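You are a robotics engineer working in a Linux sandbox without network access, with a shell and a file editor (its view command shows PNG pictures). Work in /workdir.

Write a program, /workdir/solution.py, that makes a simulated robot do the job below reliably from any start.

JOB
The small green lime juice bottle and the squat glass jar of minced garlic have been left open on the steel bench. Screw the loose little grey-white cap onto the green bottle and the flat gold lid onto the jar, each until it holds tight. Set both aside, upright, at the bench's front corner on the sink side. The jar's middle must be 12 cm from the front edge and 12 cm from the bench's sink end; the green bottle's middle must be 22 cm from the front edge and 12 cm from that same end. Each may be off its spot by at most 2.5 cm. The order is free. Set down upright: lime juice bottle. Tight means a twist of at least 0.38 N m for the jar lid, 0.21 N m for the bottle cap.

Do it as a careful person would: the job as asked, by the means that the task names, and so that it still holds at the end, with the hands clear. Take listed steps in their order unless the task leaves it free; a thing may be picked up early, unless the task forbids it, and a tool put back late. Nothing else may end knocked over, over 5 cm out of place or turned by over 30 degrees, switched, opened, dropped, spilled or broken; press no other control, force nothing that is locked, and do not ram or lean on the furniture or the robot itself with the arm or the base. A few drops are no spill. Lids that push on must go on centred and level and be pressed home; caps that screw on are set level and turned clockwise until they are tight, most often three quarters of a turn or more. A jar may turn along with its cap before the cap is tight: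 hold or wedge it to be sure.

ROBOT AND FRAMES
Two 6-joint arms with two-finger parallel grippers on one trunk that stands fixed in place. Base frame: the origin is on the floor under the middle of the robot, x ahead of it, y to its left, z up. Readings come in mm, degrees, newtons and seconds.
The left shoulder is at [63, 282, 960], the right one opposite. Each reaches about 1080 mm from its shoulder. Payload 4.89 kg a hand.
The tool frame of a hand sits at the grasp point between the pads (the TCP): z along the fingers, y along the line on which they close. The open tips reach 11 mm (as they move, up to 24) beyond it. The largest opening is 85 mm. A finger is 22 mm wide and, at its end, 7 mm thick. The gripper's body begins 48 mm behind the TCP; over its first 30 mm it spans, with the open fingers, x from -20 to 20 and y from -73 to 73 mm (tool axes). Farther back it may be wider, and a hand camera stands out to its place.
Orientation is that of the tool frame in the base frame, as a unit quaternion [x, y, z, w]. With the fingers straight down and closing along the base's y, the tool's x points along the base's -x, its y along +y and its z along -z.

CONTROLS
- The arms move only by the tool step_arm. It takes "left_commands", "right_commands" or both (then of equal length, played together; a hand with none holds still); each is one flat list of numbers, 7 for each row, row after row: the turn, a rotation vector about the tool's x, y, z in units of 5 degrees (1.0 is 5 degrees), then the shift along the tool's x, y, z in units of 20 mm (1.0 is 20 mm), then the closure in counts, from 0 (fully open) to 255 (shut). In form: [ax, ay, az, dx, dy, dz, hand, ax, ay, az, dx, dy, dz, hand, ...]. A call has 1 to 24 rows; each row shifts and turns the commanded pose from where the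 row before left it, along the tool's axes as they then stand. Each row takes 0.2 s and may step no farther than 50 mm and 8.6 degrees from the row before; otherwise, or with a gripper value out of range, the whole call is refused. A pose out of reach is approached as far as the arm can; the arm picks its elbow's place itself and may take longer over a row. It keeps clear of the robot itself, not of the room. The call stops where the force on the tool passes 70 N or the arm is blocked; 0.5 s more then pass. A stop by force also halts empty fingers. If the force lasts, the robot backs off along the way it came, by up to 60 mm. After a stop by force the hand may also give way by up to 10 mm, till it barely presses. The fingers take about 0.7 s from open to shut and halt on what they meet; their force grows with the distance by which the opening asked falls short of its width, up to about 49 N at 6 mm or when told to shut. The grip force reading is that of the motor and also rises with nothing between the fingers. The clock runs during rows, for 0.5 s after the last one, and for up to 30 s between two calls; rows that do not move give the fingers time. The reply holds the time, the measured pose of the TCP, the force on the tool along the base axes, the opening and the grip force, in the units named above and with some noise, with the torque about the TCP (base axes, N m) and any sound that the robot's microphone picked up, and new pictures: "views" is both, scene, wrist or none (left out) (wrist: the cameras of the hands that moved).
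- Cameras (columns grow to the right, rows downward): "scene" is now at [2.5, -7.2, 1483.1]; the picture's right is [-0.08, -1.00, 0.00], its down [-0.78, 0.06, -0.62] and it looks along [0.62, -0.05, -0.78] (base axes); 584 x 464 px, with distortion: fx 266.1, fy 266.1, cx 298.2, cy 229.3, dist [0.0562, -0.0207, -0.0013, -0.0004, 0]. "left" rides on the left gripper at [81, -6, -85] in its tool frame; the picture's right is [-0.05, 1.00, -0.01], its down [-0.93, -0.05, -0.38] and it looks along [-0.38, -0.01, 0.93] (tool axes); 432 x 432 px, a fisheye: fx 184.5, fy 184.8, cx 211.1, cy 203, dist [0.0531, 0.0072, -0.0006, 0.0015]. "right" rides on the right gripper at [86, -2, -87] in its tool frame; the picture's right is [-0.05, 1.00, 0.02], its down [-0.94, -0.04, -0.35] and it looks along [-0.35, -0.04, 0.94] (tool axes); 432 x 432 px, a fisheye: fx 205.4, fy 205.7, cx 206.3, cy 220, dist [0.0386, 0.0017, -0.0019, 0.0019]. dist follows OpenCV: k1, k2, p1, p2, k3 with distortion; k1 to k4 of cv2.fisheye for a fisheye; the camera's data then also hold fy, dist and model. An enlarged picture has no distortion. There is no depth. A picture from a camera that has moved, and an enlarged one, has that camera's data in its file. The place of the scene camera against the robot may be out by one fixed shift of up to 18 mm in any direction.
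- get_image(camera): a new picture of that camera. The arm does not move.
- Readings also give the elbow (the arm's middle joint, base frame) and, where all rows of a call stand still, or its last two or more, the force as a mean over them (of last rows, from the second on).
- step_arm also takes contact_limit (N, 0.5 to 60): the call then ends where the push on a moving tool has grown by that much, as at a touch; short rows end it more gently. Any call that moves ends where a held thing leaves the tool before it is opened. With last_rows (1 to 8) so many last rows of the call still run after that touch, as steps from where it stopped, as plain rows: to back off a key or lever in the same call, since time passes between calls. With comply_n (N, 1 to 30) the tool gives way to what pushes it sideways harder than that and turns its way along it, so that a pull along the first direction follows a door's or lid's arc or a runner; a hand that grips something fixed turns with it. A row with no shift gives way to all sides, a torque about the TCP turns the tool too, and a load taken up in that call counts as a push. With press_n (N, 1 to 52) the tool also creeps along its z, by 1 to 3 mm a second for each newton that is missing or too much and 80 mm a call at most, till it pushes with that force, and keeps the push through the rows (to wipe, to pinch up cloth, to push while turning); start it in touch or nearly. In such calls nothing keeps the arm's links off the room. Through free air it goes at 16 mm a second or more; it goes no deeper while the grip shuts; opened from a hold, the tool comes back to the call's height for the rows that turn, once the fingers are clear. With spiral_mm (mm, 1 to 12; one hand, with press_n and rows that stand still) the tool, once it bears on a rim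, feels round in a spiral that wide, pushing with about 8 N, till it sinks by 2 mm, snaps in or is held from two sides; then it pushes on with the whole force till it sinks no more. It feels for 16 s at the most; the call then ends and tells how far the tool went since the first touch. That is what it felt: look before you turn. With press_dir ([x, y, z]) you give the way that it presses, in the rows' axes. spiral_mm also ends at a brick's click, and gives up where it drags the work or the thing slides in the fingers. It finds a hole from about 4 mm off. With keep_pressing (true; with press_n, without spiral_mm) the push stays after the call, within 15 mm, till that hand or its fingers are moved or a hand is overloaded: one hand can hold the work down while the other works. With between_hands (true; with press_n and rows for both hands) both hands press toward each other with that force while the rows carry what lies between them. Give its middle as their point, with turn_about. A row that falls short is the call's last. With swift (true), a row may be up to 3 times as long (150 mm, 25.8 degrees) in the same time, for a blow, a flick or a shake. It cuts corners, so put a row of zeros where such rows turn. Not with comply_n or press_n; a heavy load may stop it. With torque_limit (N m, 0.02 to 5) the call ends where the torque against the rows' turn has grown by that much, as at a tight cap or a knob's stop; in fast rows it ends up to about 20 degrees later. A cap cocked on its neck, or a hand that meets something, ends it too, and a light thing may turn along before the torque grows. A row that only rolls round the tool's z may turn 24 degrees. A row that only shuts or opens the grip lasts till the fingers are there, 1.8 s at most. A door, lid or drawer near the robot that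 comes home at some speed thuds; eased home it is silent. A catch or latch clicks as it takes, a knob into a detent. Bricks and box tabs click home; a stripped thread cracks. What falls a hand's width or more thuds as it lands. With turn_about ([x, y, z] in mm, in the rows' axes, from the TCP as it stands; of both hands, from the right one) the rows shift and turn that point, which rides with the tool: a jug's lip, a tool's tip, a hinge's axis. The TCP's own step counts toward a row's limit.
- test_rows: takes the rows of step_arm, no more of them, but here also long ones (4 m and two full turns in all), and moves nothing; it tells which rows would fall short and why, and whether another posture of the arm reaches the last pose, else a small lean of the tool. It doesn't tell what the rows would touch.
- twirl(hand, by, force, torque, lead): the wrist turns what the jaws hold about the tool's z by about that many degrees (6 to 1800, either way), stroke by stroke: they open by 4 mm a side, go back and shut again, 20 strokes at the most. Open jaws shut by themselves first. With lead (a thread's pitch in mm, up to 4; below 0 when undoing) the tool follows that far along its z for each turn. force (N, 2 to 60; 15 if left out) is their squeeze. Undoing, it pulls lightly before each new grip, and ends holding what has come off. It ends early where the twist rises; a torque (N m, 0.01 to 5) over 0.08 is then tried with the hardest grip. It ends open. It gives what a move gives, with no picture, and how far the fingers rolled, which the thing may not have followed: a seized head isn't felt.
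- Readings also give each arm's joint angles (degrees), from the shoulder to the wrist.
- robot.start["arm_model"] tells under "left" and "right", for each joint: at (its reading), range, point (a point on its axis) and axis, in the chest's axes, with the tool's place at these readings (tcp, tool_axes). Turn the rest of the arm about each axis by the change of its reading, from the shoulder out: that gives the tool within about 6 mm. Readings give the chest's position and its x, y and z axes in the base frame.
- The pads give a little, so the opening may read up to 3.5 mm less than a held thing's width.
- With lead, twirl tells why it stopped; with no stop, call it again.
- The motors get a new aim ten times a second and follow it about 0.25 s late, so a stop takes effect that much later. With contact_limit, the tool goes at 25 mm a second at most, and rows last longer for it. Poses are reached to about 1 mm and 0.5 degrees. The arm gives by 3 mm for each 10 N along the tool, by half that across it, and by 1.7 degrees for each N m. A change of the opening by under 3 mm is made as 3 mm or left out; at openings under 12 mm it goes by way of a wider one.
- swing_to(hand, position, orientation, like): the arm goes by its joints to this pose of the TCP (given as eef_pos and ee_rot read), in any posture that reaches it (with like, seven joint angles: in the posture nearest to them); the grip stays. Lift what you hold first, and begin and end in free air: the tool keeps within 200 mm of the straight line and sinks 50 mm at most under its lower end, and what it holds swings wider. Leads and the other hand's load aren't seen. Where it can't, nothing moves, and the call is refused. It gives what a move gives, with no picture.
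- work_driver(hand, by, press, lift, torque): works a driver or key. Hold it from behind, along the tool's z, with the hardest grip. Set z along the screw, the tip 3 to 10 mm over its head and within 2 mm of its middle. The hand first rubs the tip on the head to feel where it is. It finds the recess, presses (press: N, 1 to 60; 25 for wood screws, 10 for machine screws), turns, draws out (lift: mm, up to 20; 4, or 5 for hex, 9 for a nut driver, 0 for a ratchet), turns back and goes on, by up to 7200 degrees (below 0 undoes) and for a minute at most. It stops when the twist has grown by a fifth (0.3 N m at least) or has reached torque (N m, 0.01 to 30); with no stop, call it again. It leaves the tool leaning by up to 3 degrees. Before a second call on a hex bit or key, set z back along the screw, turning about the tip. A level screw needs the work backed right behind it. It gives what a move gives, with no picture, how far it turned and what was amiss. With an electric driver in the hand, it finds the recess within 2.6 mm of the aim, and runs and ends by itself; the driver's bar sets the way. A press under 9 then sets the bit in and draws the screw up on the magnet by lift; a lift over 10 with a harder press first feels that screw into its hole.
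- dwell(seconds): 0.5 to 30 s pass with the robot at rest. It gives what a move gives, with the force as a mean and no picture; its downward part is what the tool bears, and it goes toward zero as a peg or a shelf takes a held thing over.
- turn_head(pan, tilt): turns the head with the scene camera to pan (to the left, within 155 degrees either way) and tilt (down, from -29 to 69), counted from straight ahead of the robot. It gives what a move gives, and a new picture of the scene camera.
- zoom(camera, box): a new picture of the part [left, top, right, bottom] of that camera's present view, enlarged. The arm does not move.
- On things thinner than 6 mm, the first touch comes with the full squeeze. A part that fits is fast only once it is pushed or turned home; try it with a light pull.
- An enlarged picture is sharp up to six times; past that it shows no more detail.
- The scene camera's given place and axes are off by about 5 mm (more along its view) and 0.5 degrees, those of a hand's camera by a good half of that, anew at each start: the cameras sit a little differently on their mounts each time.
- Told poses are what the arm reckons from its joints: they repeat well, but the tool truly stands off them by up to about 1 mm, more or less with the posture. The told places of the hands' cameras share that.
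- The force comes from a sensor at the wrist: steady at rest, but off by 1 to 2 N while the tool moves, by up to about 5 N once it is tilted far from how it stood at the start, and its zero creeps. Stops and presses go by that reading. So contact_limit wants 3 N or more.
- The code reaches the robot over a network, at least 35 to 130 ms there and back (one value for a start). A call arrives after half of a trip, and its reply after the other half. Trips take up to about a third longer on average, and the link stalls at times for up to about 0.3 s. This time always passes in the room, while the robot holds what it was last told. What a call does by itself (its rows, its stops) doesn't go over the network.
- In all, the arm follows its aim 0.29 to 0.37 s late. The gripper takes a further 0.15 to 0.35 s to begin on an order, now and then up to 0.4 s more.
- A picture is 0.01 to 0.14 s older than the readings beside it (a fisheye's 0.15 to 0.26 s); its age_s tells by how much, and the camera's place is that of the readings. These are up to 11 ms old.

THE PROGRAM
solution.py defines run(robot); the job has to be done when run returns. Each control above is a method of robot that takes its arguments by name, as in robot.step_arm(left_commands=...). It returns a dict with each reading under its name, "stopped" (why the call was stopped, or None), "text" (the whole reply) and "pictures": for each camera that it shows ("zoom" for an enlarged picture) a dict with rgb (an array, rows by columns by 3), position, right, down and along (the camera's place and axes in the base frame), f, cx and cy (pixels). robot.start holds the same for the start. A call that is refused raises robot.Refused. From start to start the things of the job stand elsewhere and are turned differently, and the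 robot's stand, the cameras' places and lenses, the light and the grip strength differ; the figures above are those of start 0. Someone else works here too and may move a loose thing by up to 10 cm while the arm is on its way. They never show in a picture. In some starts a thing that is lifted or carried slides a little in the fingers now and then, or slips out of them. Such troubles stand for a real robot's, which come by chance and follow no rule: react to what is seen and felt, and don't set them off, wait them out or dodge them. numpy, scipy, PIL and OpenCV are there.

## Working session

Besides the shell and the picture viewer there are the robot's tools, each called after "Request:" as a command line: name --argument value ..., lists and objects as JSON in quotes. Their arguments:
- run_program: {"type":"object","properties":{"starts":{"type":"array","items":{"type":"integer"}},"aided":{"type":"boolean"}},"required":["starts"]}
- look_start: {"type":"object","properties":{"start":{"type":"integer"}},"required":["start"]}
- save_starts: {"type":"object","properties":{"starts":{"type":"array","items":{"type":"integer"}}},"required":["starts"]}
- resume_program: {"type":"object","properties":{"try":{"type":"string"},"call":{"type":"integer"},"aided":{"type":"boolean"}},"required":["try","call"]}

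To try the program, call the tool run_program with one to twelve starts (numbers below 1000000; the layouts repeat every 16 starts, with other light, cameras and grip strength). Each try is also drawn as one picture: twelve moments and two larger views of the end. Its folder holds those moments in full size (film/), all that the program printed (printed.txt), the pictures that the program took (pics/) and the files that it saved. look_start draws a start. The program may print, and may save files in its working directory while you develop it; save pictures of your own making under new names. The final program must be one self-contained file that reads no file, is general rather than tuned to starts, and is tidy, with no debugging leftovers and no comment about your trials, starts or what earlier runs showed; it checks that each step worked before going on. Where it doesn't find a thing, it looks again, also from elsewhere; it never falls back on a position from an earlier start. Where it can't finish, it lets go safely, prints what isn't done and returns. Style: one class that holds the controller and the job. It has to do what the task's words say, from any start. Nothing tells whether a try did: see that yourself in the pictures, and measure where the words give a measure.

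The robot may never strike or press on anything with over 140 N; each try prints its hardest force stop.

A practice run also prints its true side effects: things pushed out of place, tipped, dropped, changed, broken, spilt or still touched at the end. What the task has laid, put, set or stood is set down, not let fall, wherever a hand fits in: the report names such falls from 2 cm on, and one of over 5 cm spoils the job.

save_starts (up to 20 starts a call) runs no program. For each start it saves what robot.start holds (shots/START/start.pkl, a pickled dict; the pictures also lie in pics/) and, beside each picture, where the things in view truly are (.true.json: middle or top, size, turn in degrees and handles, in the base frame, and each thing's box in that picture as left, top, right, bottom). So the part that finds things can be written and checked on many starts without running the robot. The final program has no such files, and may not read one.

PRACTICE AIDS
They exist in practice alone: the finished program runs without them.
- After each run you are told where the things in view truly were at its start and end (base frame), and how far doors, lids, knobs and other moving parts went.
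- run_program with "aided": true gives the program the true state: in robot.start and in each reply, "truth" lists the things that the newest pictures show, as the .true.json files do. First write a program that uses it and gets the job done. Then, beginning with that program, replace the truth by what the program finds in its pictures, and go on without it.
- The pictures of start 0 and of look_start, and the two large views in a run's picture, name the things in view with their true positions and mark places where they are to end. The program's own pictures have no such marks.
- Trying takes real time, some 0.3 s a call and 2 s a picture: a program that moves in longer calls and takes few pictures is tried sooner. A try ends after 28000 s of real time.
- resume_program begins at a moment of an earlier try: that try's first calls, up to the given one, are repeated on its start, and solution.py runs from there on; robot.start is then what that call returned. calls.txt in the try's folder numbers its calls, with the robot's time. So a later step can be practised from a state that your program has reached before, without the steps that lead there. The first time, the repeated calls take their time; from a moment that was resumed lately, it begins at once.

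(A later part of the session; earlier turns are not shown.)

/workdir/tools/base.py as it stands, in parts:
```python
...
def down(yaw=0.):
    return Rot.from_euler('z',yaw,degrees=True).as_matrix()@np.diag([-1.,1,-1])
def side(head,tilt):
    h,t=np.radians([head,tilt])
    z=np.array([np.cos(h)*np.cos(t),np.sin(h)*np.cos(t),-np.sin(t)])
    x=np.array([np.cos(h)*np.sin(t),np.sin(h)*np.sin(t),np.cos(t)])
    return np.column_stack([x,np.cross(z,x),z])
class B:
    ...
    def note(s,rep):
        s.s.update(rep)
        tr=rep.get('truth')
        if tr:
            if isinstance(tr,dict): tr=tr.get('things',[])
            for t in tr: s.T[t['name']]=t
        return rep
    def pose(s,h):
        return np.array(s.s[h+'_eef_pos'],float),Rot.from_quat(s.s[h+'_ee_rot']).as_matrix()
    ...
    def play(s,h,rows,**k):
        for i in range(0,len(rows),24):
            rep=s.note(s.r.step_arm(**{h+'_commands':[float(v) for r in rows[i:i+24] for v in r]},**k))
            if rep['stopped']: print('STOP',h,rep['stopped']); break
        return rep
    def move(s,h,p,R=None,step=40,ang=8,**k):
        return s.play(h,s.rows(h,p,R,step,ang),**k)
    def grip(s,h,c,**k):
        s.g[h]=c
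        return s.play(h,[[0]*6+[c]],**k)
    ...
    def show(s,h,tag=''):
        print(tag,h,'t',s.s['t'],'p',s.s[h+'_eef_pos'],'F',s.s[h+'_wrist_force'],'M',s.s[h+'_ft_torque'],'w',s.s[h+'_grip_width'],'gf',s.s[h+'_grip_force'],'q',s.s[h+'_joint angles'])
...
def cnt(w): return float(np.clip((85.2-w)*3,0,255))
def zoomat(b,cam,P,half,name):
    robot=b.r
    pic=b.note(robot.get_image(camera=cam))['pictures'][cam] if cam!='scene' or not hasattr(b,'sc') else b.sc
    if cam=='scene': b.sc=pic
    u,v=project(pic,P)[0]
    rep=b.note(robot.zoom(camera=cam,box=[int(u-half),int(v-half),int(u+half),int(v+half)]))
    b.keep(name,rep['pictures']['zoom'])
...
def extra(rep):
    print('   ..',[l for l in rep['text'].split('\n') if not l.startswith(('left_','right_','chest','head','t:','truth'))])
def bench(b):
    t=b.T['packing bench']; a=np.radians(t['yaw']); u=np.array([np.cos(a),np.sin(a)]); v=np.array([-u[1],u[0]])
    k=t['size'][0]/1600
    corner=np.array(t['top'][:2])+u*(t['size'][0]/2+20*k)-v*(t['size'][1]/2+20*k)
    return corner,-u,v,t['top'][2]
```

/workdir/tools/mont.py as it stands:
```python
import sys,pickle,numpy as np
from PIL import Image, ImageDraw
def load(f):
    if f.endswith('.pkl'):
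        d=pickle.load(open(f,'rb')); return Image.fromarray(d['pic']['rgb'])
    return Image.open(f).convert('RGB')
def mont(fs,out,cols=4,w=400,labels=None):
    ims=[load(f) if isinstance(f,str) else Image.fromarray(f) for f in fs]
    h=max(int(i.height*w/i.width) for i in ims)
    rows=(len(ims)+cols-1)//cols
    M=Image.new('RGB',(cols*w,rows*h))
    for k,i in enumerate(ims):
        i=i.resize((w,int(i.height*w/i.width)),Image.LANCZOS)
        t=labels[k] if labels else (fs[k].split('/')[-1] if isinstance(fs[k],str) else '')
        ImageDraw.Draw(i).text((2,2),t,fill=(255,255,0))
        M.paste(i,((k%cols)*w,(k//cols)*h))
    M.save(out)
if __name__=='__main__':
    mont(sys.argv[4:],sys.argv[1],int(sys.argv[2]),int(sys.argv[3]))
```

Request:
resume_program --try "runs/003_start0" --call 62 --aided true

```text
start 0: the program ran to its end; ended at 150 s after 15 calls; force stops 0; side effects: lime juice is still touched; picture: runs/004_start0/film.png
truly, at the start (base frame, mm): lime juice bottle middle [576.0, 268.0, 920.0], turned 132.0 degrees; garlic jar middle [741.0, 53.0, 899.0], turned -125.0 degrees; packing bench top [894.0, 429.0, 877.0], turned -86.0 degrees; bottle cap middle [615.0, 404.0, 888.0], turned -63.0 degrees; jar lid middle [666.0, -27.0, 882.0], turned -37.0 degrees; returned clamshell lid middle [885.0, 458.0, 940.0], turned to -0.0 degrees (shut 0.0, open 150.0); mouldy strawberry middle [862.0, 438.0, 893.0], turned -167.0 degrees; strawberry middle [880.0, 410.0, 895.0], turned 16.0 degrees; stirring paddle middle [818.0, 70.0, 881.0], turned -84.0 degrees; strawberry middle [853.0, 500.0, 895.0], turned 17.0 degrees; returned clamshell middle [885.0, 458.0, 900.0], turned -73.0 degrees; strawberry middle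 [917.0, 414.0, 895.0], turned -162.0 degrees; strawberry middle [907.0, 469.0, 895.0], turned 17.0 degrees
truly, at the end (base frame, mm): lime juice bottle middle [567.0, 52.0, 920.0], turned 115.0 degrees; garlic jar middle [741.0, 53.0, 899.0], turned -125.0 degrees; packing bench top [894.0, 429.0, 877.0], turned -86.0 degrees; bottle cap middle [568.0, 52.0, 963.0], turned 11.0 degrees; jar lid middle [666.0, -27.0, 882.0], turned -37.0 degrees; stirring paddle middle [818.0, 70.0, 881.0], turned -84.0 degrees; top supply cabinet drawer middle [812.0, -68.0, 733.0], slid to 0.0 (shut 0.0, open 465.0); watermelon middle [941.0, -59.0, 954.0], turned -86.0 degrees; second supply cabinet drawer middle [812.0, -68.0, 598.0], slid to 0.0 (shut 0.0, open 465.0); colander middle [967.0, 185.0, 938.0], turned -132.0 degrees
truly, parts that move: returned clamshell lid turns from 0 (shut) to 150 (open) degrees: -0 at the start, -0 to -0 on the way, -0 at the end; top supply cabinet drawer slides from 0 (shut) to 465 (open) mm: 0 at the start, 0 to 0 on the way, 0 at the end; second supply cabinet drawer slides from 0 (shut) to 465 (open) mm: 0 at the start, 0 to 0 on the way, 0 at the end; empty clamshell lid turns from 0 (shut) to 150 (open) degrees: -0 at the start, -0 to -0 on the way, -0 at the end
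 right t 98.3 p [569.1, 52.8, 901.2] F [0.0, 0.4, 0.7] M [-0.1, 0.09, -0.05] w 51.6 gf 30.6 q [44.6, 54.2, 0.0, 104.0, 235.4, 129.6, 8.4]
   .. ["left joints allow a turn about the tool's z of: [190.0, -150.0]", 'the left tool went since the first touch: [-2.2, -0.7, 0.3]']
spiral left t 116.2 p [566.2, 52.1, 985.1] F [4.6, 1.0, 7.4] M [-0.01, -0.21, 0.0] w 24.4 gf 27.6 q [23.8, 19.3, 0.0, 90.8, 110.8, 90.3, 22.6]
   T bottle cap [567.0, 52.0, 966.0] -64.0 1 [954.0, 978.0]
   T lime juice bottle [567.0, 52.0, 920.0] 131.0 1 [876.0, 964.0]
   .. ["left joints allow a turn about the tool's z of: [150.0, -190.0]"]
turn left t 117.9 p [566.2, 52.1, 984.6] F [3.7, 2.7, 5.3] M [0.01, -0.23, 0.01] w 24.4 gf 27.5 q [23.9, 19.4, 0.0, 90.7, 110.7, 90.6, -16.3]
   T bottle cap [567.0, 52.0, 965.0] -103.0 1 [954.0, 977.0]
   T lime juice bottle [567.0, 52.0, 920.0] 131.0 1 [876.0, 964.0]
   .. ["left joints allow a turn about the tool's z of: [110.0, -230.0]"]
turn left t 119.5 p [566.3, 52.5, 983.9] F [4.0, 0.4, 4.8] M [-0.02, -0.39, 0.01] w 24.4 gf 27.2 q [23.8, 19.4, 0.0, 90.8, 110.8, 90.6, -56.3]
   T bottle cap [567.0, 52.0, 965.0] -143.0 1 [953.0, 976.0]
   T lime juice bottle [567.0, 52.0, 920.0] 131.0 1 [876.0, 964.0]
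   .. ["left joints allow a turn about the tool's z of: [70.0, -270.0]"]
turn left t 121.1 p [566.5, 52.2, 983.4] F [4.1, 2.5, 7.0] M [-0.01, -0.34, 0.01] w 24.4 gf 27.7 q [23.8, 19.5, 0.0, 90.9, 111.0, 90.6, -96.4]
   T bottle cap [567.0, 52.0, 964.0] 177.0 0 [953.0, 976.0]
   T lime juice bottle [567.0, 52.0, 920.0] 131.0 1 [876.0, 963.0]
   .. ["left joints allow a turn about the tool's z of: [30.0, -310.0]"]
turn left t 122.7 p [566.3, 52.4, 983.2] F [4.6, 1.8, 4.8] M [-0.07, -0.35, 0.01] w 24.4 gf 27.2 q [23.7, 19.4, 0.0, 91.0, 111.0, 90.2, -136.3]
   T bottle cap [566.0, 52.0, 964.0] 137.0 0 [952.0, 975.0]
   T lime juice bottle [567.0, 52.0, 920.0] 131.0 1 [876.0, 964.0]
   .. ['fingers rolled: 114.0', 'strokes: 3', 'stopped: the twist at the wrist rose to the torque asked for']
twirl left t 149.4 p [568.1, 51.5, 982.1] F [-0.1, -0.1, 0.3] M [-0.01, -0.03, -0.01] w 37.2 gf 0.1 q [23.7, 20.2, 0.0, 89.9, 109.7, 90.1, -24.2]
   T bottle cap [568.0, 52.0, 963.0] 11.0 0 [951.0, 975.0]
   T lime juice bottle [567.0, 52.0, 920.0] 115.0 0 [877.0, 964.0]
```

```bash
cd /workdir && cat > tools/e3.py <<'E'
def run(robot):
    b=B(robot); L='left'; Rr='right'; b.g[L]=cnt(20); b.g[Rr]=cnt(50)
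    def st(tag):
        b.note(robot.get_image(camera='left'))
        c=b.T['bottle cap']; t=b.T['lime juice bottle']; s=b.s
        print(tag,s['left_eef_pos'],s['left_wrist_force'],'Mz',s['left_ft_torque'][2],s['right_ft_torque'][2],'q6',s['left_joint angles'][6],'w',s['left_grip_width'],s['right_grip_width'],c['centre'],c['yaw'],t['centre'],t['yaw'])
    b.grip(Rr,255); b.show(Rr)
    W=np.array([568.9,52.8])
    for d in [(-2,0),(-1,0),(1,0),(2,0),(3,0),(0,-2),(0,-1),(0,1),(0,2),(0,0)]:
        p=b.pose(L)[0]; b.move(L,[p[0],p[1],998],down())
        b.move(L,[*(W+d),997],down())
        rows=b.rows(L,[*(W+d),980],down(),step=2)
        b.note(robot.step_arm(left_commands=[float(v) for r in rows for v in r],contact_limit=3))
        st(str(d))
    b.grip(L,255)
    for i in range(2):
        rep=b.play(L,[[0,0,3,0,0,.006,b.g[L]]]*5,torque_limit=.1); st('turn')
    b.grip(L,cnt(36)); b.play(L,[[0,0,-4,0,0,0,b.g[L]]]*12); b.grip(L,255); st('regrip')
    rep=b.play(L,[[0,0,3,0,0,.006,b.g[L]]]*5,torque_limit=.1); st('turn')
    for i in range(24):
        rep=b.play(L,[[0,0,.6,0,0,.001,b.g[L]]]+[[0]*6+[255]]*3); st('step')
        if abs(b.s['left_ft_torque'][2])>.7: break
E
cat tools/base.py tools/e3.py > solution.py
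```

```text
(no output)
```

Request:
resume_program --try "runs/003_start0" --call 62 --aided true

```text
start 0: the program ran to its end; ended at 181 s after 90 calls; force stops 0; side effects: lime juice is still touched; lime juice/cap is still touched; picture: runs/005_start0/film.png
truly, at the start (base frame, mm): lime juice bottle middle [576.0, 268.0, 920.0], turned 132.0 degrees; garlic jar middle [741.0, 53.0, 899.0], turned -125.0 degrees; packing bench top [894.0, 429.0, 877.0], turned -86.0 degrees; bottle cap middle [615.0, 404.0, 888.0], turned -63.0 degrees; jar lid middle [666.0, -27.0, 882.0], turned -37.0 degrees; returned clamshell lid middle [885.0, 458.0, 940.0], turned to -0.0 degrees (shut 0.0, open 150.0); mouldy strawberry middle [862.0, 438.0, 893.0], turned -167.0 degrees; strawberry middle [880.0, 410.0, 895.0], turned 16.0 degrees; stirring paddle middle [818.0, 70.0, 881.0], turned -84.0 degrees; strawberry middle [853.0, 500.0, 895.0], turned 17.0 degrees; returned clamshell middle [885.0, 458.0, 900.0], turned -73.0 degrees; strawberry middle [917.0, 414.0, 895.0], turned -162.0 degrees; strawberry middle [907.0, 469.0, 895.0], turned 17.0 degrees
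truly, at the end (base frame, mm): lime juice bottle middle [567.0, 52.0, 920.0], turned 122.0 degrees; garlic jar middle [741.0, 53.0, 899.0], turned -125.0 degrees; packing bench top [894.0, 429.0, 877.0], turned -86.0 degrees; bottle cap middle [568.0, 53.0, 963.0], turned 17.0 degrees; jar lid middle [666.0, -27.0, 882.0], turned -37.0 degrees; stirring paddle middle [818.0, 70.0, 881.0], turned -84.0 degrees; top supply cabinet drawer middle [812.0, -68.0, 733.0], slid to 0.0 (shut 0.0, open 465.0); watermelon middle [941.0, -59.0, 954.0], turned -86.0 degrees; second supply cabinet drawer middle [812.0, -68.0, 598.0], slid to 0.0 (shut 0.0, open 465.0); colander middle [967.0, 185.0, 938.0], turned -132.0 degrees
truly, parts that move: returned clamshell lid turns from 0 (shut) to 150 (open) degrees: -0 at the start, -0 to -0 on the way, -0 at the end; top supply cabinet drawer slides from 0 (shut) to 465 (open) mm: 0 at the start, 0 to 0 on the way, 0 at the end; second supply cabinet drawer slides from 0 (shut) to 465 (open) mm: 0 at the start, 0 to 0 on the way, 0 at the end
3.0, 920.0] 131.0
step [568.8, 53.1, 983.1] [-0.3, 0.2, -0.1] Mz 0.0 -0.08 q6 36.1 w 24.4 51.2 [569.0, 53.0, 963.0] 69.0 [569.0, 53.0, 920.0] 131.0
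step [568.9, 53.1, 983.1] [-0.7, 0.7, 0.1] Mz 0.0 -0.09 q6 32.9 w 24.4 51.2 [569.0, 53.0, 963.0] 66.0 [569.0, 53.0, 920.0] 131.0
step [568.9, 53.1, 983.0] [-0.1, 0.0, -0.3] Mz 0.01 -0.07 q6 29.8 w 24.4 51.2 [569.0, 53.0, 963.0] 63.0 [569.0, 53.0, 920.0] 131.0
step [568.9, 53.1, 983.0] [-0.5, 0.1, 0.0] Mz -0.01 -0.04 q6 27.0 w 24.4 51.2 [569.0, 53.0, 963.0] 60.0 [569.0, 53.0, 920.0] 131.0
step [568.9, 53.2, 983.0] [-0.1, 0.3, -0.2] Mz 0.0 -0.09 q6 23.7 w 24.4 51.2 [569.0, 53.0, 963.0] 57.0 [569.0, 53.0, 920.0] 131.0
step [568.9, 53.0, 982.9] [-0.4, -0.2, -0.4] Mz 0.0 -0.06 q6 21.0 w 24.4 51.2 [569.0, 53.0, 963.0] 54.0 [569.0, 53.0, 920.0] 131.0
step [568.9, 53.1, 982.9] [-0.4, -0.1, 0.1] Mz 0.02 -0.07 q6 17.9 w 24.4 51.2 [569.0, 53.0, 963.0] 51.0 [569.0, 53.0, 920.0] 131.0
step [568.9, 53.1, 982.9] [-0.3, 0.1, 0.2] Mz 0.02 -0.11 q6 14.7 w 24.4 51.2 [569.0, 53.0, 963.0] 48.0 [569.0, 53.0, 920.0] 131.0
step [568.9, 53.3, 982.8] [0.0, -0.9, 0.1] Mz 0.02 -0.08 q6 11.8 w 24.4 51.2 [569.0, 53.0, 963.0] 45.0 [569.0, 53.0, 920.0] 131.0
step [569.0, 53.2, 982.8] [-0.8, -0.3, 0.0] Mz 0.03 -0.1 q6 9.0 w 24.4 51.2 [569.0, 53.0, 963.0] 42.0 [569.0, 53.0, 920.0] 131.0
step [569.0, 52.9, 982.7] [-0.4, 0.1, 0.1] Mz 0.04 -0.1 q6 5.8 w 24.4 51.2 [569.0, 53.0, 962.0] 39.0 [569.0, 53.0, 920.0] 131.0
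step [569.0, 53.0, 982.7] [-0.4, 0.5, -0.2] Mz 0.07 -0.08 q6 2.9 w 24.4 51.2 [569.0, 53.0, 962.0] 36.0 [569.0, 53.0, 920.0] 131.0
step [569.0, 53.5, 982.7] [-0.8, -2.2, -0.1] Mz 0.05 -0.08 q6 -0.2 w 24.4 51.2 [569.0, 53.0, 962.0] 33.0 [569.0, 53.0, 920.0] 131.0
step [569.0, 53.1, 982.9] [-0.4, -0.3, -0.1] Mz 0.03 -0.07 q6 -3.2 w 24.4 51.2 [569.0, 53.0, 963.0] 30.0 [569.0, 53.0, 920.0] 131.0
step [569.0, 53.4, 983.1] [-0.1, -1.0, 0.1] Mz 0.03 -0.05 q6 -6.2 w 24.4 51.2 [569.0, 53.0, 963.0] 27.0 [569.0, 53.0, 920.0] 131.0
step [569.0, 53.2, 983.2] [-0.9, -1.9, -0.2] Mz 0.61 -0.69 q6 -8.1 w 24.4 51.2 [569.0, 53.0, 963.0] 25.0 [569.0, 53.0, 920.0] 130.0
step [568.2, 53.0, 983.2] [-2.1, -1.1, 0.1] Mz 0.44 -0.5 q6 -11.5 w 24.4 51.6 [568.0, 53.0, 963.0] 22.0 [568.0, 53.0, 920.0] 127.0
step [568.2, 52.5, 983.2] [-3.9, -1.3, 0.0] Mz 0.6 -0.68 q6 -13.9 w 24.4 52.0 [568.0, 53.0, 963.0] 20.0 [568.0, 52.0, 920.0] 124.0
step [567.7, 52.6, 983.2] [-4.4, -1.2, -0.3] Mz 0.75 -0.83 q6 -17.1 w 24.4 50.8 [568.0, 53.0, 963.0] 17.0 [567.0, 52.0, 920.0] 122.0
```

```bash
cd /workdir && head -20 runs/005_start0/printed.txt | cut -c1-170
```

```text
 right t 97.7 p [569.0, 52.7, 901.3] F [-0.7, 0.1, 0.7] M [-0.09, 0.11, -0.02] w 51.2 gf 42.5 q [44.6, 54.1, 0.0, 104.0, 235.4, 129.6, 8.4]
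(-2, 0) [566.8, 52.2, 994.0] [0.0, 0.1, 0.6] Mz 0.0 -0.05 q6 24.0 w 24.4 51.2 [567.0, 52.0, 974.0] -63.0 [569.0, 53.0, 920.0] 132.0
(-1, 0) [567.9, 53.1, 993.9] [0.2, 0.1, 1.1] Mz 0.0 -0.07 q6 23.4 w 24.4 51.2 [568.0, 53.0, 974.0] -63.0 [569.0, 53.0, 920.0] 132.0
(1, 0) [569.3, 53.0, 984.9] [0.1, 0.0, 0.6] Mz 0.01 -0.06 q6 23.7 w 24.4 51.2 [569.0, 53.0, 965.0] -63.0 [569.0, 53.0, 920.0] 131.0
(2, 0) [571.4, 52.8, 993.7] [0.0, 0.0, 0.5] Mz 0.0 -0.07 q6 23.3 w 24.4 51.2 [571.0, 53.0, 974.0] -63.0 [569.0, 53.0, 920.0] 131.0
(3, 0) [572.1, 52.3, 993.8] [0.0, 0.4, 0.4] Mz 0.0 -0.05 q6 23.8 w 24.4 51.2 [572.0, 53.0, 974.0] -63.0 [569.0, 53.0, 920.0] 131.0
(0, -2) [568.8, 50.6, 993.9] [0.1, -0.4, 0.2] Mz 0.01 -0.07 q6 23.6 w 24.4 51.2 [569.0, 51.0, 974.0] -63.0 [569.0, 53.0, 920.0] 131.0
(0, -1) [568.8, 51.5, 993.9] [-0.5, -0.3, 1.2] Mz -0.01 -0.1 q6 23.5 w 24.4 51.2 [569.0, 51.0, 974.0] -63.0 [569.0, 53.0, 920.0] 131.0
(0, 1) [568.7, 53.1, 985.1] [0.0, -0.7, 0.3] Mz 0.01 -0.01 q6 23.7 w 24.4 51.2 [569.0, 53.0, 965.0] -63.0 [569.0, 53.0, 920.0] 131.0
(0, 2) [569.1, 54.8, 993.8] [-0.3, 0.1, 0.7] Mz 0.01 -0.06 q6 23.0 w 24.4 51.2 [569.0, 55.0, 974.0] -63.0 [569.0, 53.0, 920.0] 131.0
(0, 0) [568.5, 52.9, 984.7] [-0.1, 0.0, 0.8] Mz 0.01 -0.04 q6 23.8 w 24.4 51.2 [569.0, 53.0, 965.0] -63.0 [569.0, 53.0, 920.0] 131.0
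turn [568.9, 53.0, 984.1] [-0.4, -0.7, -0.7] Mz 0.01 -0.04 q6 -51.1 w 24.4 51.2 [569.0, 53.0, 965.0] -137.0 [569.0, 53.0, 920.0] 131.0
turn [568.9, 52.8, 983.6] [0.0, 0.5, -1.9] Mz 0.01 -0.08 q6 -125.9 w 24.4 51.2 [569.0, 53.0, 964.0] 148.0 [569.0, 53.0, 920.0] 131.0
regrip [568.8, 53.0, 984.2] [-0.3, -0.3, -0.2] Mz -0.01 -0.07 q6 114.1 w 24.4 51.2 [569.0, 53.0, 964.0] 147.0 [569.0, 53.0, 920.0] 131.0
turn [568.8, 53.1, 983.1] [0.0, -0.3, 0.0] Mz 0.0 -0.1 q6 38.9 w 24.4 51.2 [569.0, 53.0, 963.0] 72.0 [569.0, 53.0, 920.0] 131.0
step [568.8, 53.1, 983.1] [-0.3, 0.2, -0.1] Mz 0.0 -0.08 q6 36.1 w 24.4 51.2 [569.0, 53.0, 963.0] 69.0 [569.0, 53.0, 920.0] 131.0
step [568.9, 53.1, 983.1] [-0.7, 0.7, 0.1] Mz 0.0 -0.09 q6 32.9 w 24.4 51.2 [569.0, 53.0, 963.0] 66.0 [569.0, 53.0, 920.0] 131.0
step [568.9, 53.1, 983.0] [-0.1, 0.0, -0.3] Mz 0.01 -0.07 q6 29.8 w 24.4 51.2 [569.0, 53.0, 963.0] 63.0 [569.0, 53.0, 920.0] 131.0
step [568.9, 53.1, 983.0] [-0.5, 0.1, 0.0] Mz -0.01 -0.04 q6 27.0 w 24.4 51.2 [569.0, 53.0, 963.0] 60.0 [569.0, 53.0, 920.0] 131.0
step [568.9, 53.2, 983.0] [-0.1, 0.3, -0.2] Mz 0.0 -0.09 q6 23.7 w 24.4 51.2 [569.0, 53.0, 963.0] 57.0 [569.0, 53.0, 920.0] 131.0
```

```bash
cd /workdir && cat > tools/e4.py <<'E'
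def run(robot):
    b=B(robot); T=dict(b.T); L='right'; Rr='left'
    corner,al,inw,z0=bench(b)
    W=corner+inw*70+al*380; print('W',W)
    head=np.degrees(np.arctan2(inw[1],inw[0]))
    def st(tag):
        b.note(robot.get_image(camera=L))
        c=b.T['jar lid']; t=b.T['garlic jar']; s=b.s
        print(tag,s[L+'_eef_pos'],s[L+'_wrist_force'],'Mz',s[L+'_ft_torque'][2],s[Rr+'_ft_torque'][2],'q6',s[L+'_joint angles'][6],'w',s[L+'_grip_width'],s[Rr+'_grip_width'],c['centre'],c['yaw'],c['tilt'],t['centre'],t['yaw'],t['tilt'])
    def fine(p,R,n=3):
        e=[]
        for i in range(n):
            b.move(L,p,R); q,Q=b.pose(L); e.append(np.r_[q-p,np.degrees(Rot.from_matrix(R.T@Q).as_rotvec())].round(1).tolist())
        print('  fine',e)
    b.move(Rr,[500,350,1150],down())
    c=T['garlic jar']['centre']
    b.move(L,[c[0],c[1],z0+120],down()); fine([c[0],c[1],z0+30],down(),4)
    b.grip(L,cnt(56)); st('grip jar')
    b.move(L,[c[0],c[1],z0+55]); st('lift'); b.move(L,[*W,z0+55],step=25)
    b.move(L,[*W,z0+25],step=2,contact_limit=4); st('down')
    b.grip(L,0)
    fine([*W,z0+58],down(90)); b.grip(L,cnt(60)); b.grip(L,cnt(42)); st('neck'); b.grip(L,cnt(64))
    fine([*W,z0+58],down(0)); b.grip(L,cnt(42)); st('neck'); b.grip(L,cnt(70))
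    b.move(L,[*W,z0+100],down())
    Rh=side(head,10)@np.diag([-1,-1,1.])
    H=np.array([*W,z0+20]); back=H-90*np.array([*inw,0])
    b.move(Rr,back+[0,100,120],Rh); b.move(Rr,back,Rh); b.move(Rr,H,Rh,contact_limit=6); b.show(Rr)
    b.grip(Rr,255); st('hold')
    c=T['jar lid']['centre']
    b.move(L,[c[0],c[1],z0+100],down(0)); b.move(L,[c[0],c[1],z0+40],down(0)); fine([c[0],c[1],z0+21.5],down(0)); b.grip(L,255); st('lid')
    zoomat(b,L,[c[0],c[1],z0+5],70,'a1')
    b.move(L,[c[0],c[1],z0+80],down()); b.move(L,[*W,z0+80],down()); fine([*W,z0+69],down()); st('over')
    zoomat(b,'scene',[*W,z0+40],35,'a2')
    zoomat(b,L,[*W,z0+50],70,'a3')
    for d in [(-3,0),(-2,0),(-1,0),(1,0),(2,0),(3,0),(0,-2),(0,-1),(0,1),(0,2),(0,0)]:
        p=b.pose(L)[0]; b.move(L,[p[0],p[1],z0+69],down())
        b.move(L,[*(W+d),z0+68],down()); b.move(L,[*(W+d),z0+68],down())
        rows=b.rows(L,[*(W+d),z0+55],down(),step=2)
        b.note(robot.step_arm(right_commands=[float(v) for r in rows for v in r],contact_limit=3))
        st(str(d))
    zoomat(b,'scene',[*W,z0+40],35,'a4')
E
cat tools/base.py tools/e4.py > solution.py
```

```text
(no output)
```

Request:
run_program --starts '[0]' --aided true

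```text
start 0: the program ran to its end; ended at 111 s after 108 calls; force stops 0; side effects: garlic jar is still touched; garlic jar/cap is still touched; picture: runs/006_start0/film.png
truly, at the start (base frame, mm): lime juice bottle middle [576.0, 268.0, 920.0], turned 132.0 degrees; garlic jar middle [741.0, 53.0, 899.0], turned -125.0 degrees; packing bench top [894.0, 429.0, 877.0], turned -86.0 degrees; bottle cap middle [615.0, 404.0, 888.0], turned -63.0 degrees; jar lid middle [666.0, -27.0, 882.0], turned -37.0 degrees; returned clamshell lid middle [885.0, 458.0, 940.0], turned to -0.0 degrees (shut 0.0, open 150.0); mouldy strawberry middle [862.0, 438.0, 893.0], turned -167.0 degrees; strawberry middle [880.0, 410.0, 895.0], turned 16.0 degrees; stirring paddle middle [818.0, 70.0, 881.0], turned -84.0 degrees; strawberry middle [853.0, 500.0, 895.0], turned 17.0 degrees; returned clamshell middle [885.0, 458.0, 900.0], turned -73.0 degrees; strawberry middle [917.0, 414.0, 895.0], turned -162.0 degrees; strawberry middle [907.0, 469.0, 895.0], turned 17.0 degrees
truly, at the end (base frame, mm): lime juice bottle middle [576.0, 268.0, 920.0], turned 132.0 degrees; garlic jar middle [574.0, -17.0, 899.0], turned -125.0 degrees; packing bench top [894.0, 429.0, 877.0], turned -86.0 degrees; jar lid middle [574.0, -17.0, 922.0], turned -37.0 degrees; stirring paddle middle [818.0, 70.0, 881.0], turned -84.0 degrees; top supply cabinet drawer middle [812.0, -68.0, 733.0], slid to 0.0 (shut 0.0, open 465.0); watermelon middle [941.0, -59.0, 954.0], turned -86.0 degrees; second supply cabinet drawer middle [812.0, -68.0, 598.0], slid to 0.0 (shut 0.0, open 465.0); bottle cap middle [615.0, 404.0, 888.0], turned -63.0 degrees; colander middle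 [967.0, 185.0, 938.0], turned -132.0 degrees
truly, parts that move: returned clamshell lid turns from 0 (shut) to 150 (open) degrees: -0 at the start, -0 to -0 on the way, -0 at the end; top supply cabinet drawer slides from 0 (shut) to 465 (open) mm: 0 at the start, 0 to 0 on the way, 0 at the end; second supply cabinet drawer slides from 0 (shut) to 465 (open) mm: 0 at the start, 0 to 0 on the way, 0 at the end
0.0, -0.3], [0.4, 0.2, 0.4, -0.5, 0.0, 0.2]]
neck [574.2, -16.8, 935.5] [-0.1, 0.5, 0.3] Mz 0.01 0.0 q6 26.3 w 48.4 85.2 [666.0, -27.0, 882.0] -37.0 0 [574.0, -17.0, 899.0] -125.0 0
 left t 47.4 p [573.9, -16.8, 897.0] F [1.2, -0.5, 0.5] M [0.01, 0.08, 0.08] w 85.2 gf 0.1 q [44.0, 54.3, 0.0, 104.4, 233.9, 136.9, 10.7]
hold [573.8, -17.1, 976.9] [-0.3, 0.0, -1.0] Mz 0.0 0.08 q6 26.0 w 70.0 62.4 [666.0, -27.0, 882.0] -37.0 0 [574.0, -17.0, 899.0] -125.0 0
  fine [[0.1, -0.2, 0.8, 0.2, 0.1, -0.3], [0.0, 0.7, -0.2, -0.3, 0.1, 0.2], [0.0, -0.4, 0.1, 0.2, 0.1, -0.3]]
lid [665.9, -27.3, 898.8] [0.1, -0.3, -0.4] Mz 0.01 0.13 q6 22.0 w 54.4 62.4 [666.0, -28.0, 882.0] -37.0 0 [574.0, -17.0, 899.0] -125.0 0
  fine [[0.5, 0.3, 0.3, -0.3, 0.0, -0.2], [-0.4, 0.2, -0.5, 0.1, 0.0, 0.3], [0.9, -0.9, 0.5, 0.1, 0.0, -0.2]]
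over [574.7, -17.9, 946.5] [-0.3, -0.3, -0.5] Mz 0.02 0.13 q6 26.0 w 54.4 62.4 [574.0, -18.0, 929.0] -37.0 0 [574.0, -17.0, 899.0] -125.0 0
(-3, 0) [571.3, -17.6, 943.2] [0.2, 0.0, 0.4] Mz 0.02 0.14 q6 26.7 w 54.4 62.4 [571.0, -18.0, 926.0] -38.0 0 [574.0, -17.0, 899.0] -125.0 0
(-2, 0) [572.1, -16.5, 943.1] [-0.5, 0.2, 0.1] Mz 0.01 0.09 q6 26.7 w 54.4 62.4 [572.0, -17.0, 926.0] -38.0 0 [574.0, -17.0, 899.0] -125.0 0
(-1, 0) [572.9, -16.8, 942.9] [-0.1, 0.8, 0.0] Mz 0.03 0.12 q6 26.7 w 54.4 62.4 [573.0, -17.0, 926.0] -38.0 0 [574.0, -17.0, 899.0] -125.0 0
(1, 0) [574.9, -16.9, 940.1] [-0.1, 0.2, -1.3] Mz 0.02 0.11 q6 26.6 w 54.4 62.4 [574.0, -17.0, 923.0] -38.0 0 [575.0, -17.0, 900.0] -125.0 0
(2, 0) [575.8, -16.7, 943.4] [-0.4, -0.2, -0.3] Mz 0.02 0.11 q6 26.6 w 54.4 62.4 [576.0, -17.0, 926.0] -38.0 1 [575.0, -17.0, 899.0] -125.0 0
(3, 0) [576.8, -17.0, 943.5] [-0.3, -0.2, 0.2] Mz 0.03 0.11 q6 26.3 w 54.4 62.4 [577.0, -17.0, 926.0] -37.0 1 [575.0, -17.0, 899.0] -125.0 0
(0, -2) [574.2, -18.6, 943.4] [-0.1, 0.1, 0.7] Mz 0.02 0.11 q6 26.3 w 54.4 62.4 [574.0, -19.0, 926.0] -37.0 1 [575.0, -17.0, 899.0] -125.0 0
(0, -1) [573.9, -18.1, 943.0] [0.7, 0.7, 0.0] Mz 0.0 0.08 q6 25.8 w 54.4 62.4 [574.0, -18.0, 926.0] -37.0 1 [574.0, -17.0, 899.0] -125.0 0
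(0, 1) [574.0, -16.5, 939.1] [-0.2, 0.0, 0.1] Mz 0.01 0.12 q6 26.1 w 54.4 62.4 [574.0, -17.0, 922.0] -37.0 0 [574.0, -17.0, 899.0] -125.0 0
(0, 2) [574.1, -14.8, 943.5] [0.1, 0.3, 0.3] Mz 0.02 0.11 q6 26.5 w 54.4 62.4 [574.0, -15.0, 926.0] -37.0 1 [574.0, -17.0, 899.0] -125.0 0
(0, 0) [574.4, -16.6, 939.1] [0.1, 0.2, 0.7] Mz 0.02 0.01 q6 26.3 w 54.4 62.4 [574.0, -17.0, 922.0] -37.0 0 [574.0, -17.0, 899.0] -125.0 0
```

```bash
cd /workdir && R=runs/006_start0; head -14 $R/printed.txt | cut -c1-190;  python3 tools/mont.py pics/m.png 4 400 $R/a[1-8].pkl
```

```text
W [573.75632497 -17.00050432]
  fine [[0.5, 0.0, 0.8, 0.0, 0.0, 0.0], [0.3, -0.4, -0.4, 0.0, -0.1, 0.0], [-0.6, 0.0, -0.1, 0.0, -0.1, 0.0], [0.7, -0.2, -0.2, 0.0, -0.1, 0.0]]
grip jar [741.6, 52.9, 906.8] [-0.3, -0.4, 0.0] Mz 0.01 0.0 q6 25.4 w 63.2 85.2 [666.0, -27.0, 882.0] -37.0 0 [741.0, 53.0, 899.0] -125.0 0
lift [740.3, 52.7, 931.9] [0.3, 0.1, -2.6] Mz -0.01 0.0 q6 25.4 w 63.2 85.2 [666.0, -27.0, 882.0] -37.0 0 [740.0, 53.0, 924.0] -125.0 0
STOP right stopped in row 15 (right hand): the force on the tool changed by as much as was asked; the commanded pose now lies on the row's line, as far along as the tool got
down [574.3, -16.4, 906.7] [-0.6, -0.1, -2.3] Mz 0.01 0.0 q6 26.2 w 63.2 85.2 [666.0, -27.0, 882.0] -37.0 0 [574.0, -17.0, 899.0] -125.0 0
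  fine [[-0.5, -0.2, -0.8, 0.1, 0.1, 0.2], [-0.8, 0.6, 0.1, 0.1, 0.1, 0.2], [0.3, -0.4, 0.0, 0.1, 0.1, -0.4]]
neck [574.0, -17.4, 935.1] [-0.4, 0.1, -0.3] Mz 0.01 0.0 q6 -64.1 w 48.4 85.2 [666.0, -27.0, 882.0] -37.0 0 [574.0, -16.0, 899.0] -125.0 0
  fine [[0.3, -0.4, 0.3, 0.1, 0.0, 0.3], [0.4, 0.2, -0.6, 0.1, 0.0, -0.3], [0.4, 0.2, 0.4, -0.5, 0.0, 0.2]]
neck [574.2, -16.8, 935.5] [-0.1, 0.5, 0.3] Mz 0.01 0.0 q6 26.3 w 48.4 85.2 [666.0, -27.0, 882.0] -37.0 0 [574.0, -17.0, 899.0] -125.0 0
 left t 47.4 p [573.9, -16.8, 897.0] F [1.2, -0.5, 0.5] M [0.01, 0.08, 0.08] w 85.2 gf 0.1 q [44.0, 54.3, 0.0, 104.4, 233.9, 136.9, 10.7]
hold [573.8, -17.1, 976.9] [-0.3, 0.0, -1.0] Mz 0.0 0.08 q6 26.0 w 70.0 62.4 [666.0, -27.0, 882.0] -37.0 0 [574.0, -17.0, 899.0] -125.0 0
  fine [[0.1, -0.2, 0.8, 0.2, 0.1, -0.3], [0.0, 0.7, -0.2, -0.3, 0.1, 0.2], [0.0, -0.4, 0.1, 0.2, 0.1, -0.3]]
lid [665.9, -27.3, 898.8] [0.1, -0.3, -0.4] Mz 0.01 0.13 q6 22.0 w 54.4 62.4 [666.0, -28.0, 882.0] -37.0 0 [574.0, -17.0, 899.0] -125.0 0
```

View /workdir/pics/m.png

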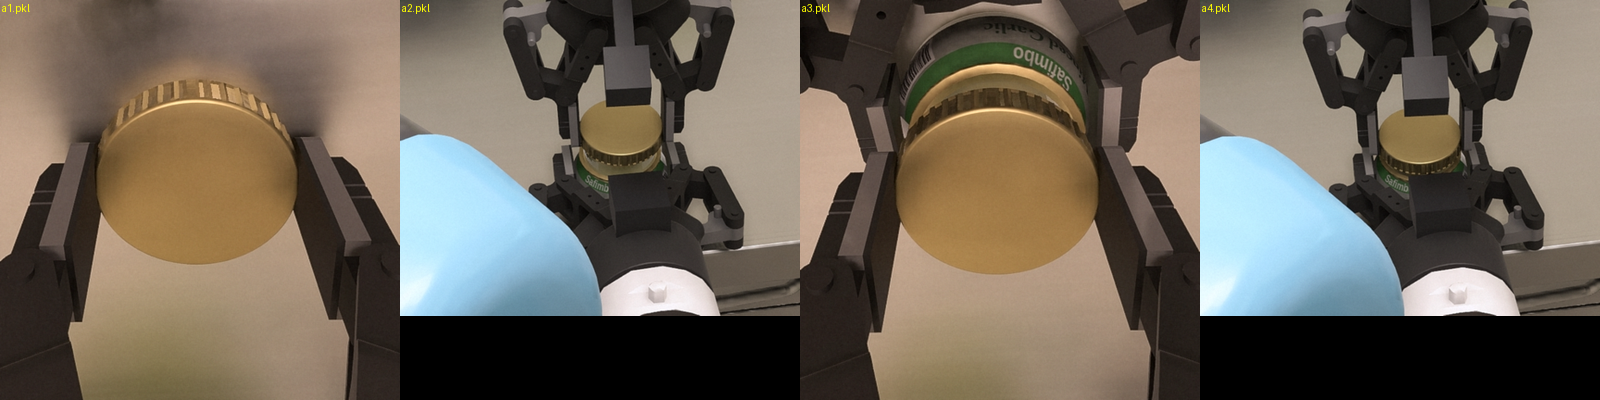

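```bash
cd /workdir && cat > tools/e5.py <<'E'
def run(robot):
    b=B(robot); L='right'; Rr='left'; b.g[L]=255; b.g[Rr]=255; z0=877
    W=np.array([574.1,-16.9])
    def st(tag):
        b.note(robot.get_image(camera=L))
        c=b.T['jar lid']; t=b.T['garlic jar']; s=b.s
        print(tag,s['t'],s[L+'_eef_pos'],s[L+'_wrist_force'],'Mz',s[L+'_ft_torque'][2],'q6',s[L+'_joint angles'][6],'w',s[L+'_grip_width'],c['centre'],c['yaw'],c['tilt'],t['centre'],t['yaw'],t['tilt'])
    b.move(L,[*W,z0+75],down())
    for d in [0,.05,.15,.3,.6,1.5]:
        out=[]
        for sg in [1,1,1,-1,-1,-1]:
            p=b.pose(L)[0]; b.play(L,[[0,0,0,0,sg*d/20,0,255]]); out.append((b.pose(L)[0]-p).round(1).tolist())
        print(d,out)
    for d in [(2,0),(0,2),(-2.5,1.5)]:
        p=b.pose(L)[0]; b.move(L,[p[0],p[1],z0+69],down())
        b.move(L,[*(W+d),z0+68],down())
        rep=b.play(L,[[0]*6+[255]]*2,press_n=6,spiral_mm=4); extra(rep); st('spiral %s'%(d,))
    b.move(L,[*W,b.pose(L)[0][2]],down()); st('mid')
    for i in range(3):
        rep=b.play(L,[[0,0,3,0,0,.006,255]]*3,torque_limit=.2); st('turn')
    b.grip(L,cnt(62)); st('open'); b.play(L,[[0,0,-4,0,0,0,b.g[L]]]*12); b.grip(L,255); st('regrip')
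    for i in range(8):
        rep=b.play(L,[[0,0,1,0,0,.002,255]]*8,torque_limit=.45); st('turn')
        if rep['stopped']: extra(rep); break
    for i in range(10):
        rep=b.play(L,[[0,0,.4,0,0,0,255]]+[[0]*6+[255]]*2); st('step')
        if 'sound' in rep['text'] or 'crack' in rep['text']: extra(rep)
    zoomat(b,'scene',[*W,z0+40],35,'a4')
E
cat tools/base.py tools/e5.py > solution.py
```

```text
(no output)
```

Request:
resume_program --try "runs/006_start0" --call 108 --aided true

```text
start 0: the program ran to its end; ended at 238 s after 100 calls; force stops 0; side effects: garlic jar is still touched; garlic jar/cap is still touched; picture: runs/007_start0/film.png
truly, at the start (base frame, mm): lime juice bottle middle [576.0, 268.0, 920.0], turned 132.0 degrees; garlic jar middle [741.0, 53.0, 899.0], turned -125.0 degrees; packing bench top [894.0, 429.0, 877.0], turned -86.0 degrees; bottle cap middle [615.0, 404.0, 888.0], turned -63.0 degrees; jar lid middle [666.0, -27.0, 882.0], turned -37.0 degrees; returned clamshell lid middle [885.0, 458.0, 940.0], turned to -0.0 degrees (shut 0.0, open 150.0); mouldy strawberry middle [862.0, 438.0, 893.0], turned -167.0 degrees; strawberry middle [880.0, 410.0, 895.0], turned 16.0 degrees; stirring paddle middle [818.0, 70.0, 881.0], turned -84.0 degrees; strawberry middle [853.0, 500.0, 895.0], turned 17.0 degrees; returned clamshell middle [885.0, 458.0, 900.0], turned -73.0 degrees; strawberry middle [917.0, 414.0, 895.0], turned -162.0 degrees; strawberry middle [907.0, 469.0, 895.0], turned 17.0 degrees
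truly, at the end (base frame, mm): lime juice bottle middle [576.0, 268.0, 920.0], turned 132.0 degrees; garlic jar middle [577.0, -25.0, 900.0], turned -127.0 degrees; packing bench top [894.0, 429.0, 877.0], turned -86.0 degrees; jar lid middle [578.0, -26.0, 925.0], turned -68.0 degrees; stirring paddle middle [818.0, 70.0, 881.0], turned -84.0 degrees; top supply cabinet drawer middle [812.0, -68.0, 733.0], slid to 0.0 (shut 0.0, open 465.0); watermelon middle [941.0, -59.0, 954.0], turned -86.0 degrees; second supply cabinet drawer middle [812.0, -68.0, 598.0], slid to 0.0 (shut 0.0, open 465.0); bottle cap middle [615.0, 404.0, 888.0], turned -63.0 degrees; colander middle [967.0, 185.0, 938.0], turned -132.0 degrees
truly, parts that move: returned clamshell lid turns from 0 (shut) to 150 (open) degrees: -0 at the start, -0 to -0 on the way, -0 at the end; top supply cabinet drawer slides from 0 (shut) to 465 (open) mm: 0 at the start, 0 to 0 on the way, 0 at the end; second supply cabinet drawer slides from 0 (shut) to 465 (open) mm: 0 at the start, 0 to 0 on the way, 0 at the end
2 q6 -78.8 w 54.0 [574.0, -16.0, 924.0] -171.0 13 [576.0, -20.0, 899.0] -126.0 0
turn 208.4 [575.3, -15.2, 942.6] [3.1, 3.5, 3.3] Mz 0.1 q6 -38.7 w 54.0 [575.0, -15.0, 926.0] 149.0 13 [575.0, -21.0, 899.0] -126.0 0
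turn 210.8 [575.7, -16.8, 942.7] [5.3, 0.6, 5.0] Mz 0.1 q6 1.1 w 54.0 [576.0, -17.0, 926.0] 109.0 9 [574.0, -20.0, 899.0] -126.0 0
turn 213.2 [575.9, -15.5, 944.4] [6.0, 3.4, 7.4] Mz 0.18 q6 41.5 w 54.0 [576.0, -15.0, 928.0] 68.0 6 [574.0, -21.0, 899.0] -127.0 0
turn 215.7 [575.7, -15.1, 944.9] [4.6, 5.3, 8.6] Mz 0.19 q6 81.4 w 54.0 [575.0, -15.0, 928.0] 28.0 5 [574.0, -22.0, 899.0] -127.0 0
turn 218.2 [575.7, -15.5, 944.8] [4.5, 3.2, 9.0] Mz 0.16 q6 121.3 w 54.0 [576.0, -16.0, 929.0] -12.0 5 [574.0, -21.0, 899.0] -127.0 0
turn 220.8 [576.4, -17.2, 944.7] [6.5, -0.7, 9.1] Mz 0.19 q6 161.3 w 54.0 [576.0, -17.0, 928.0] -52.0 5 [574.0, -20.0, 899.0] -126.0 0
turn 222.4 [576.5, -18.6, 944.9] [4.9, -0.6, 9.3] Mz 0.16 q6 175.3 w 54.0 [576.0, -19.0, 928.0] -67.0 5 [574.0, -20.0, 899.0] -126.0 0
turn 223.4 [576.3, -19.1, 944.9] [4.7, 1.0, 9.8] Mz 0.13 q6 175.3 w 54.0 [576.0, -19.0, 928.0] -67.0 5 [574.0, -20.0, 899.0] -126.0 0
step 224.9 [576.4, -19.5, 944.9] [2.5, 1.5, 9.7] Mz 0.08 q6 175.7 w 54.0 [576.0, -20.0, 928.0] -67.0 5 [575.0, -21.0, 899.0] -126.0 0
step 226.3 [576.4, -21.2, 940.1] [1.6, 5.7, 4.0] Mz 0.02 q6 175.5 w 54.4 [576.0, -21.0, 924.0] -67.0 6 [576.0, -21.0, 899.0] -126.0 1
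step 227.7 [576.5, -22.0, 940.2] [0.5, 3.9, 0.4] Mz 0.03 q6 175.3 w 54.0 [576.0, -22.0, 924.0] -67.0 6 [576.0, -21.0, 899.0] -126.0 1
step 229.1 [576.6, -22.6, 940.3] [-0.4, 5.8, 1.0] Mz 0.02 q6 175.7 w 54.0 [576.0, -22.0, 924.0] -67.0 6 [576.0, -22.0, 899.0] -126.0 1
step 230.6 [576.8, -23.6, 940.7] [-1.2, 9.1, 0.6] Mz 0.02 q6 175.3 w 54.0 [576.0, -23.0, 924.0] -67.0 7 [576.0, -22.0, 899.0] -126.0 1
step 232.0 [577.5, -23.9, 940.5] [-2.3, 10.0, 0.6] Mz 0.02 q6 175.2 w 54.0 [577.0, -23.0, 924.0] -67.0 7 [577.0, -23.0, 899.0] -126.0 1
step 233.4 [577.8, -24.7, 940.4] [-3.3, 12.0, 2.9] Mz 0.02 q6 175.5 w 54.0 [577.0, -24.0, 924.0] -68.0 7 [577.0, -23.0, 899.0] -127.0 1
step 234.8 [578.0, -25.0, 940.4] [-3.8, 13.3, 2.8] Mz 0.02 q6 175.4 w 54.0 [577.0, -24.0, 924.0] -68.0 7 [577.0, -24.0, 899.0] -127.0 1
step 236.3 [578.3, -25.8, 940.8] [-3.7, 14.4, 2.2] Mz 0.01 q6 175.6 w 54.0 [578.0, -25.0, 925.0] -68.0 8 [577.0, -24.0, 899.0] -127.0 2
step 237.7 [578.7, -26.2, 940.9] [-4.2, 16.3, 1.9] Mz 0.01 q6 175.5 w 54.0 [578.0, -26.0, 925.0] -68.0 8 [577.0, -25.0, 900.0] -127.0 2
```

```bash
cd /workdir && R=runs/007_start0; head -16 $R/printed.txt | cut -c1-220
```

```text
0 [[-0.1, -0.1, -0.4], [0.0, 0.0, 0.0], [0.0, 0.0, 0.0], [0.0, 0.0, 0.0], [0.0, 0.0, 0.0], [0.0, 0.0, 0.0]]
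0.05 [[0.0, 0.0, 0.0], [0.0, 0.0, 0.0], [0.0, 0.0, 0.0], [0.0, 0.0, 0.0], [0.0, 0.0, 0.0], [0.0, 0.0, 0.0]]
0.15 [[0.0, 0.0, 0.0], [0.0, 0.0, 0.0], [0.0, 0.0, 0.0], [0.0, 0.0, 0.0], [0.0, 0.0, 0.0], [0.0, 0.0, 0.0]]
0.3 [[0.0, 0.0, 0.0], [0.0, 0.0, 0.0], [0.1, 0.9, -0.3], [0.0, 0.0, 0.1], [-0.1, -0.8, 0.2], [0.0, 0.0, -0.1]]
0.6 [[0.0, 0.0, 0.0], [0.1, 0.8, 0.0], [0.1, 1.0, -0.2], [0.1, -0.9, 0.4], [0.0, 0.0, -0.2], [-0.4, -0.9, -0.2]]
1.5 [[0.4, 0.9, -0.1], [0.1, 2.0, 0.1], [0.0, 1.1, 0.0], [0.1, -1.0, 0.0], [-0.1, -1.8, -0.1], [-0.2, -0.9, 0.1]]
STOP right stopped in row 2 (right hand): it sank and bears again, or is held from two sides; the commanded pose is now the measured one
   .. ["right joints allow a turn about the tool's z of: [140.0, -200.0]", 'the right tool went since the first touch: [-1.1, -1.2, -4.2]', 'stopped in row 2 (right hand): it sank and bears again, or is held from two sid
spiral (2, 0) 157.9 [575.2, -18.6, 939.1] [-0.3, 0.2, -0.3] Mz 0.02 q6 26.2 w 54.4 [575.0, -19.0, 922.0] -37.0 0 [575.0, -18.0, 899.0] -126.0 0
STOP right stopped in row 2 (right hand): it sank and bears again, or is held from two sides; the commanded pose is now the measured one
   .. ["right joints allow a turn about the tool's z of: [140.0, -200.0]", 'the right tool went since the first touch: [2.0, -5.7, -4.1]', 'stopped in row 2 (right hand): it sank and bears again, or is held from two side
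spiral (0, 2) 174.1 [576.9, -20.0, 939.2] [-0.1, 0.9, -1.0] Mz 0.01 q6 26.9 w 54.4 [576.0, -20.0, 922.0] -38.0 0 [576.0, -20.0, 899.0] -126.0 0
   .. ["right joints allow a turn about the tool's z of: [140.0, -200.0]", 'the right tool went since the first touch: [-0.6, 0.1, 0.0]']
spiral (-2.5, 1.5) 193.6 [571.3, -15.2, 943.3] [-0.9, -1.7, 5.1] Mz -0.02 q6 26.2 w 54.4 [571.0, -16.0, 926.0] -37.0 0 [577.0, -20.0, 899.0] -126.0 0
mid 194.6 [573.5, -16.2, 943.3] [-1.1, 0.8, 4.5] Mz 0.0 q6 26.3 w 54.4 [573.0, -16.0, 926.0] -37.0 0 [576.0, -20.0, 899.0] -126.0 0
turn 196.0 [573.7, -16.2, 943.1] [-0.5, -0.1, 7.1] Mz 0.03 q6 71.6 w 54.4 [574.0, -16.0, 926.0] -82.0 0 [576.0, -20.0, 899.0] -126.0 0
```

```bash
cd /workdir && cat > tools/e5.py <<'E'
def run(robot):
    b=B(robot); L='right'; Rr='left'; b.g[L]=255; b.g[Rr]=255; z0=877
    def st(tag):
        b.note(robot.get_image(camera=L))
        c=b.T['jar lid']; t=b.T['garlic jar']; s=b.s
        print(tag,s[L+'_eef_pos'],s[L+'_wrist_force'],'Mz',s[L+'_ft_torque'][2],'q6',s[L+'_joint angles'][6],c['centre'][2],c['yaw'],c['tilt'],t['centre'][:2],t['yaw'],'rel',(-(c['yaw']-t['yaw'])+88)%360)
    for i in range(3):
        rep=b.play(L,[[0,0,3,0,0,.006,255]]*3,torque_limit=.2); st('turn')
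    b.grip(L,cnt(62)); st('open'); b.play(L,[[0,0,-4,0,0,0,b.g[L]]]*15); b.grip(L,255); st('regrip')
    for i in range(6):
        rep=b.play(L,[[0,0,.5,0,0,.001,255]]*16,torque_limit=.3); st('turn')
        if rep['stopped']: break
    for i in range(4):
        rep=b.play(L,[[0,0,.2,0,0,0,255]]*16,torque_limit=.3); st('slow')
        if rep['stopped']: break
    for i in range(10):
        rep=b.play(L,[[0,0,.2,0,0,0,255]]+[[0]*6+[255]]*2); st('step')
        if 'sound' in rep['text'] or 'crack' in rep['text']: extra(rep)
    b.note(robot.dwell(seconds=3)); st('dwell')
    b.grip(L,cnt(62)); st('open'); b.grip(L,255); st('regrip')
    for lim in [.1,.2,.3,.4]:
        rep=b.play(L,[[0,0,-.2,0,0,0,255]]*8,torque_limit=lim); st('undo %s'%lim)
E
sed -i "s/print('STOP',h,rep\['stopped'\])/print('STOP',h,rep['stopped'][:70])/" tools/base.py; cat tools/base.py tools/e5.py > solution.py
```

```text
(no output)
```

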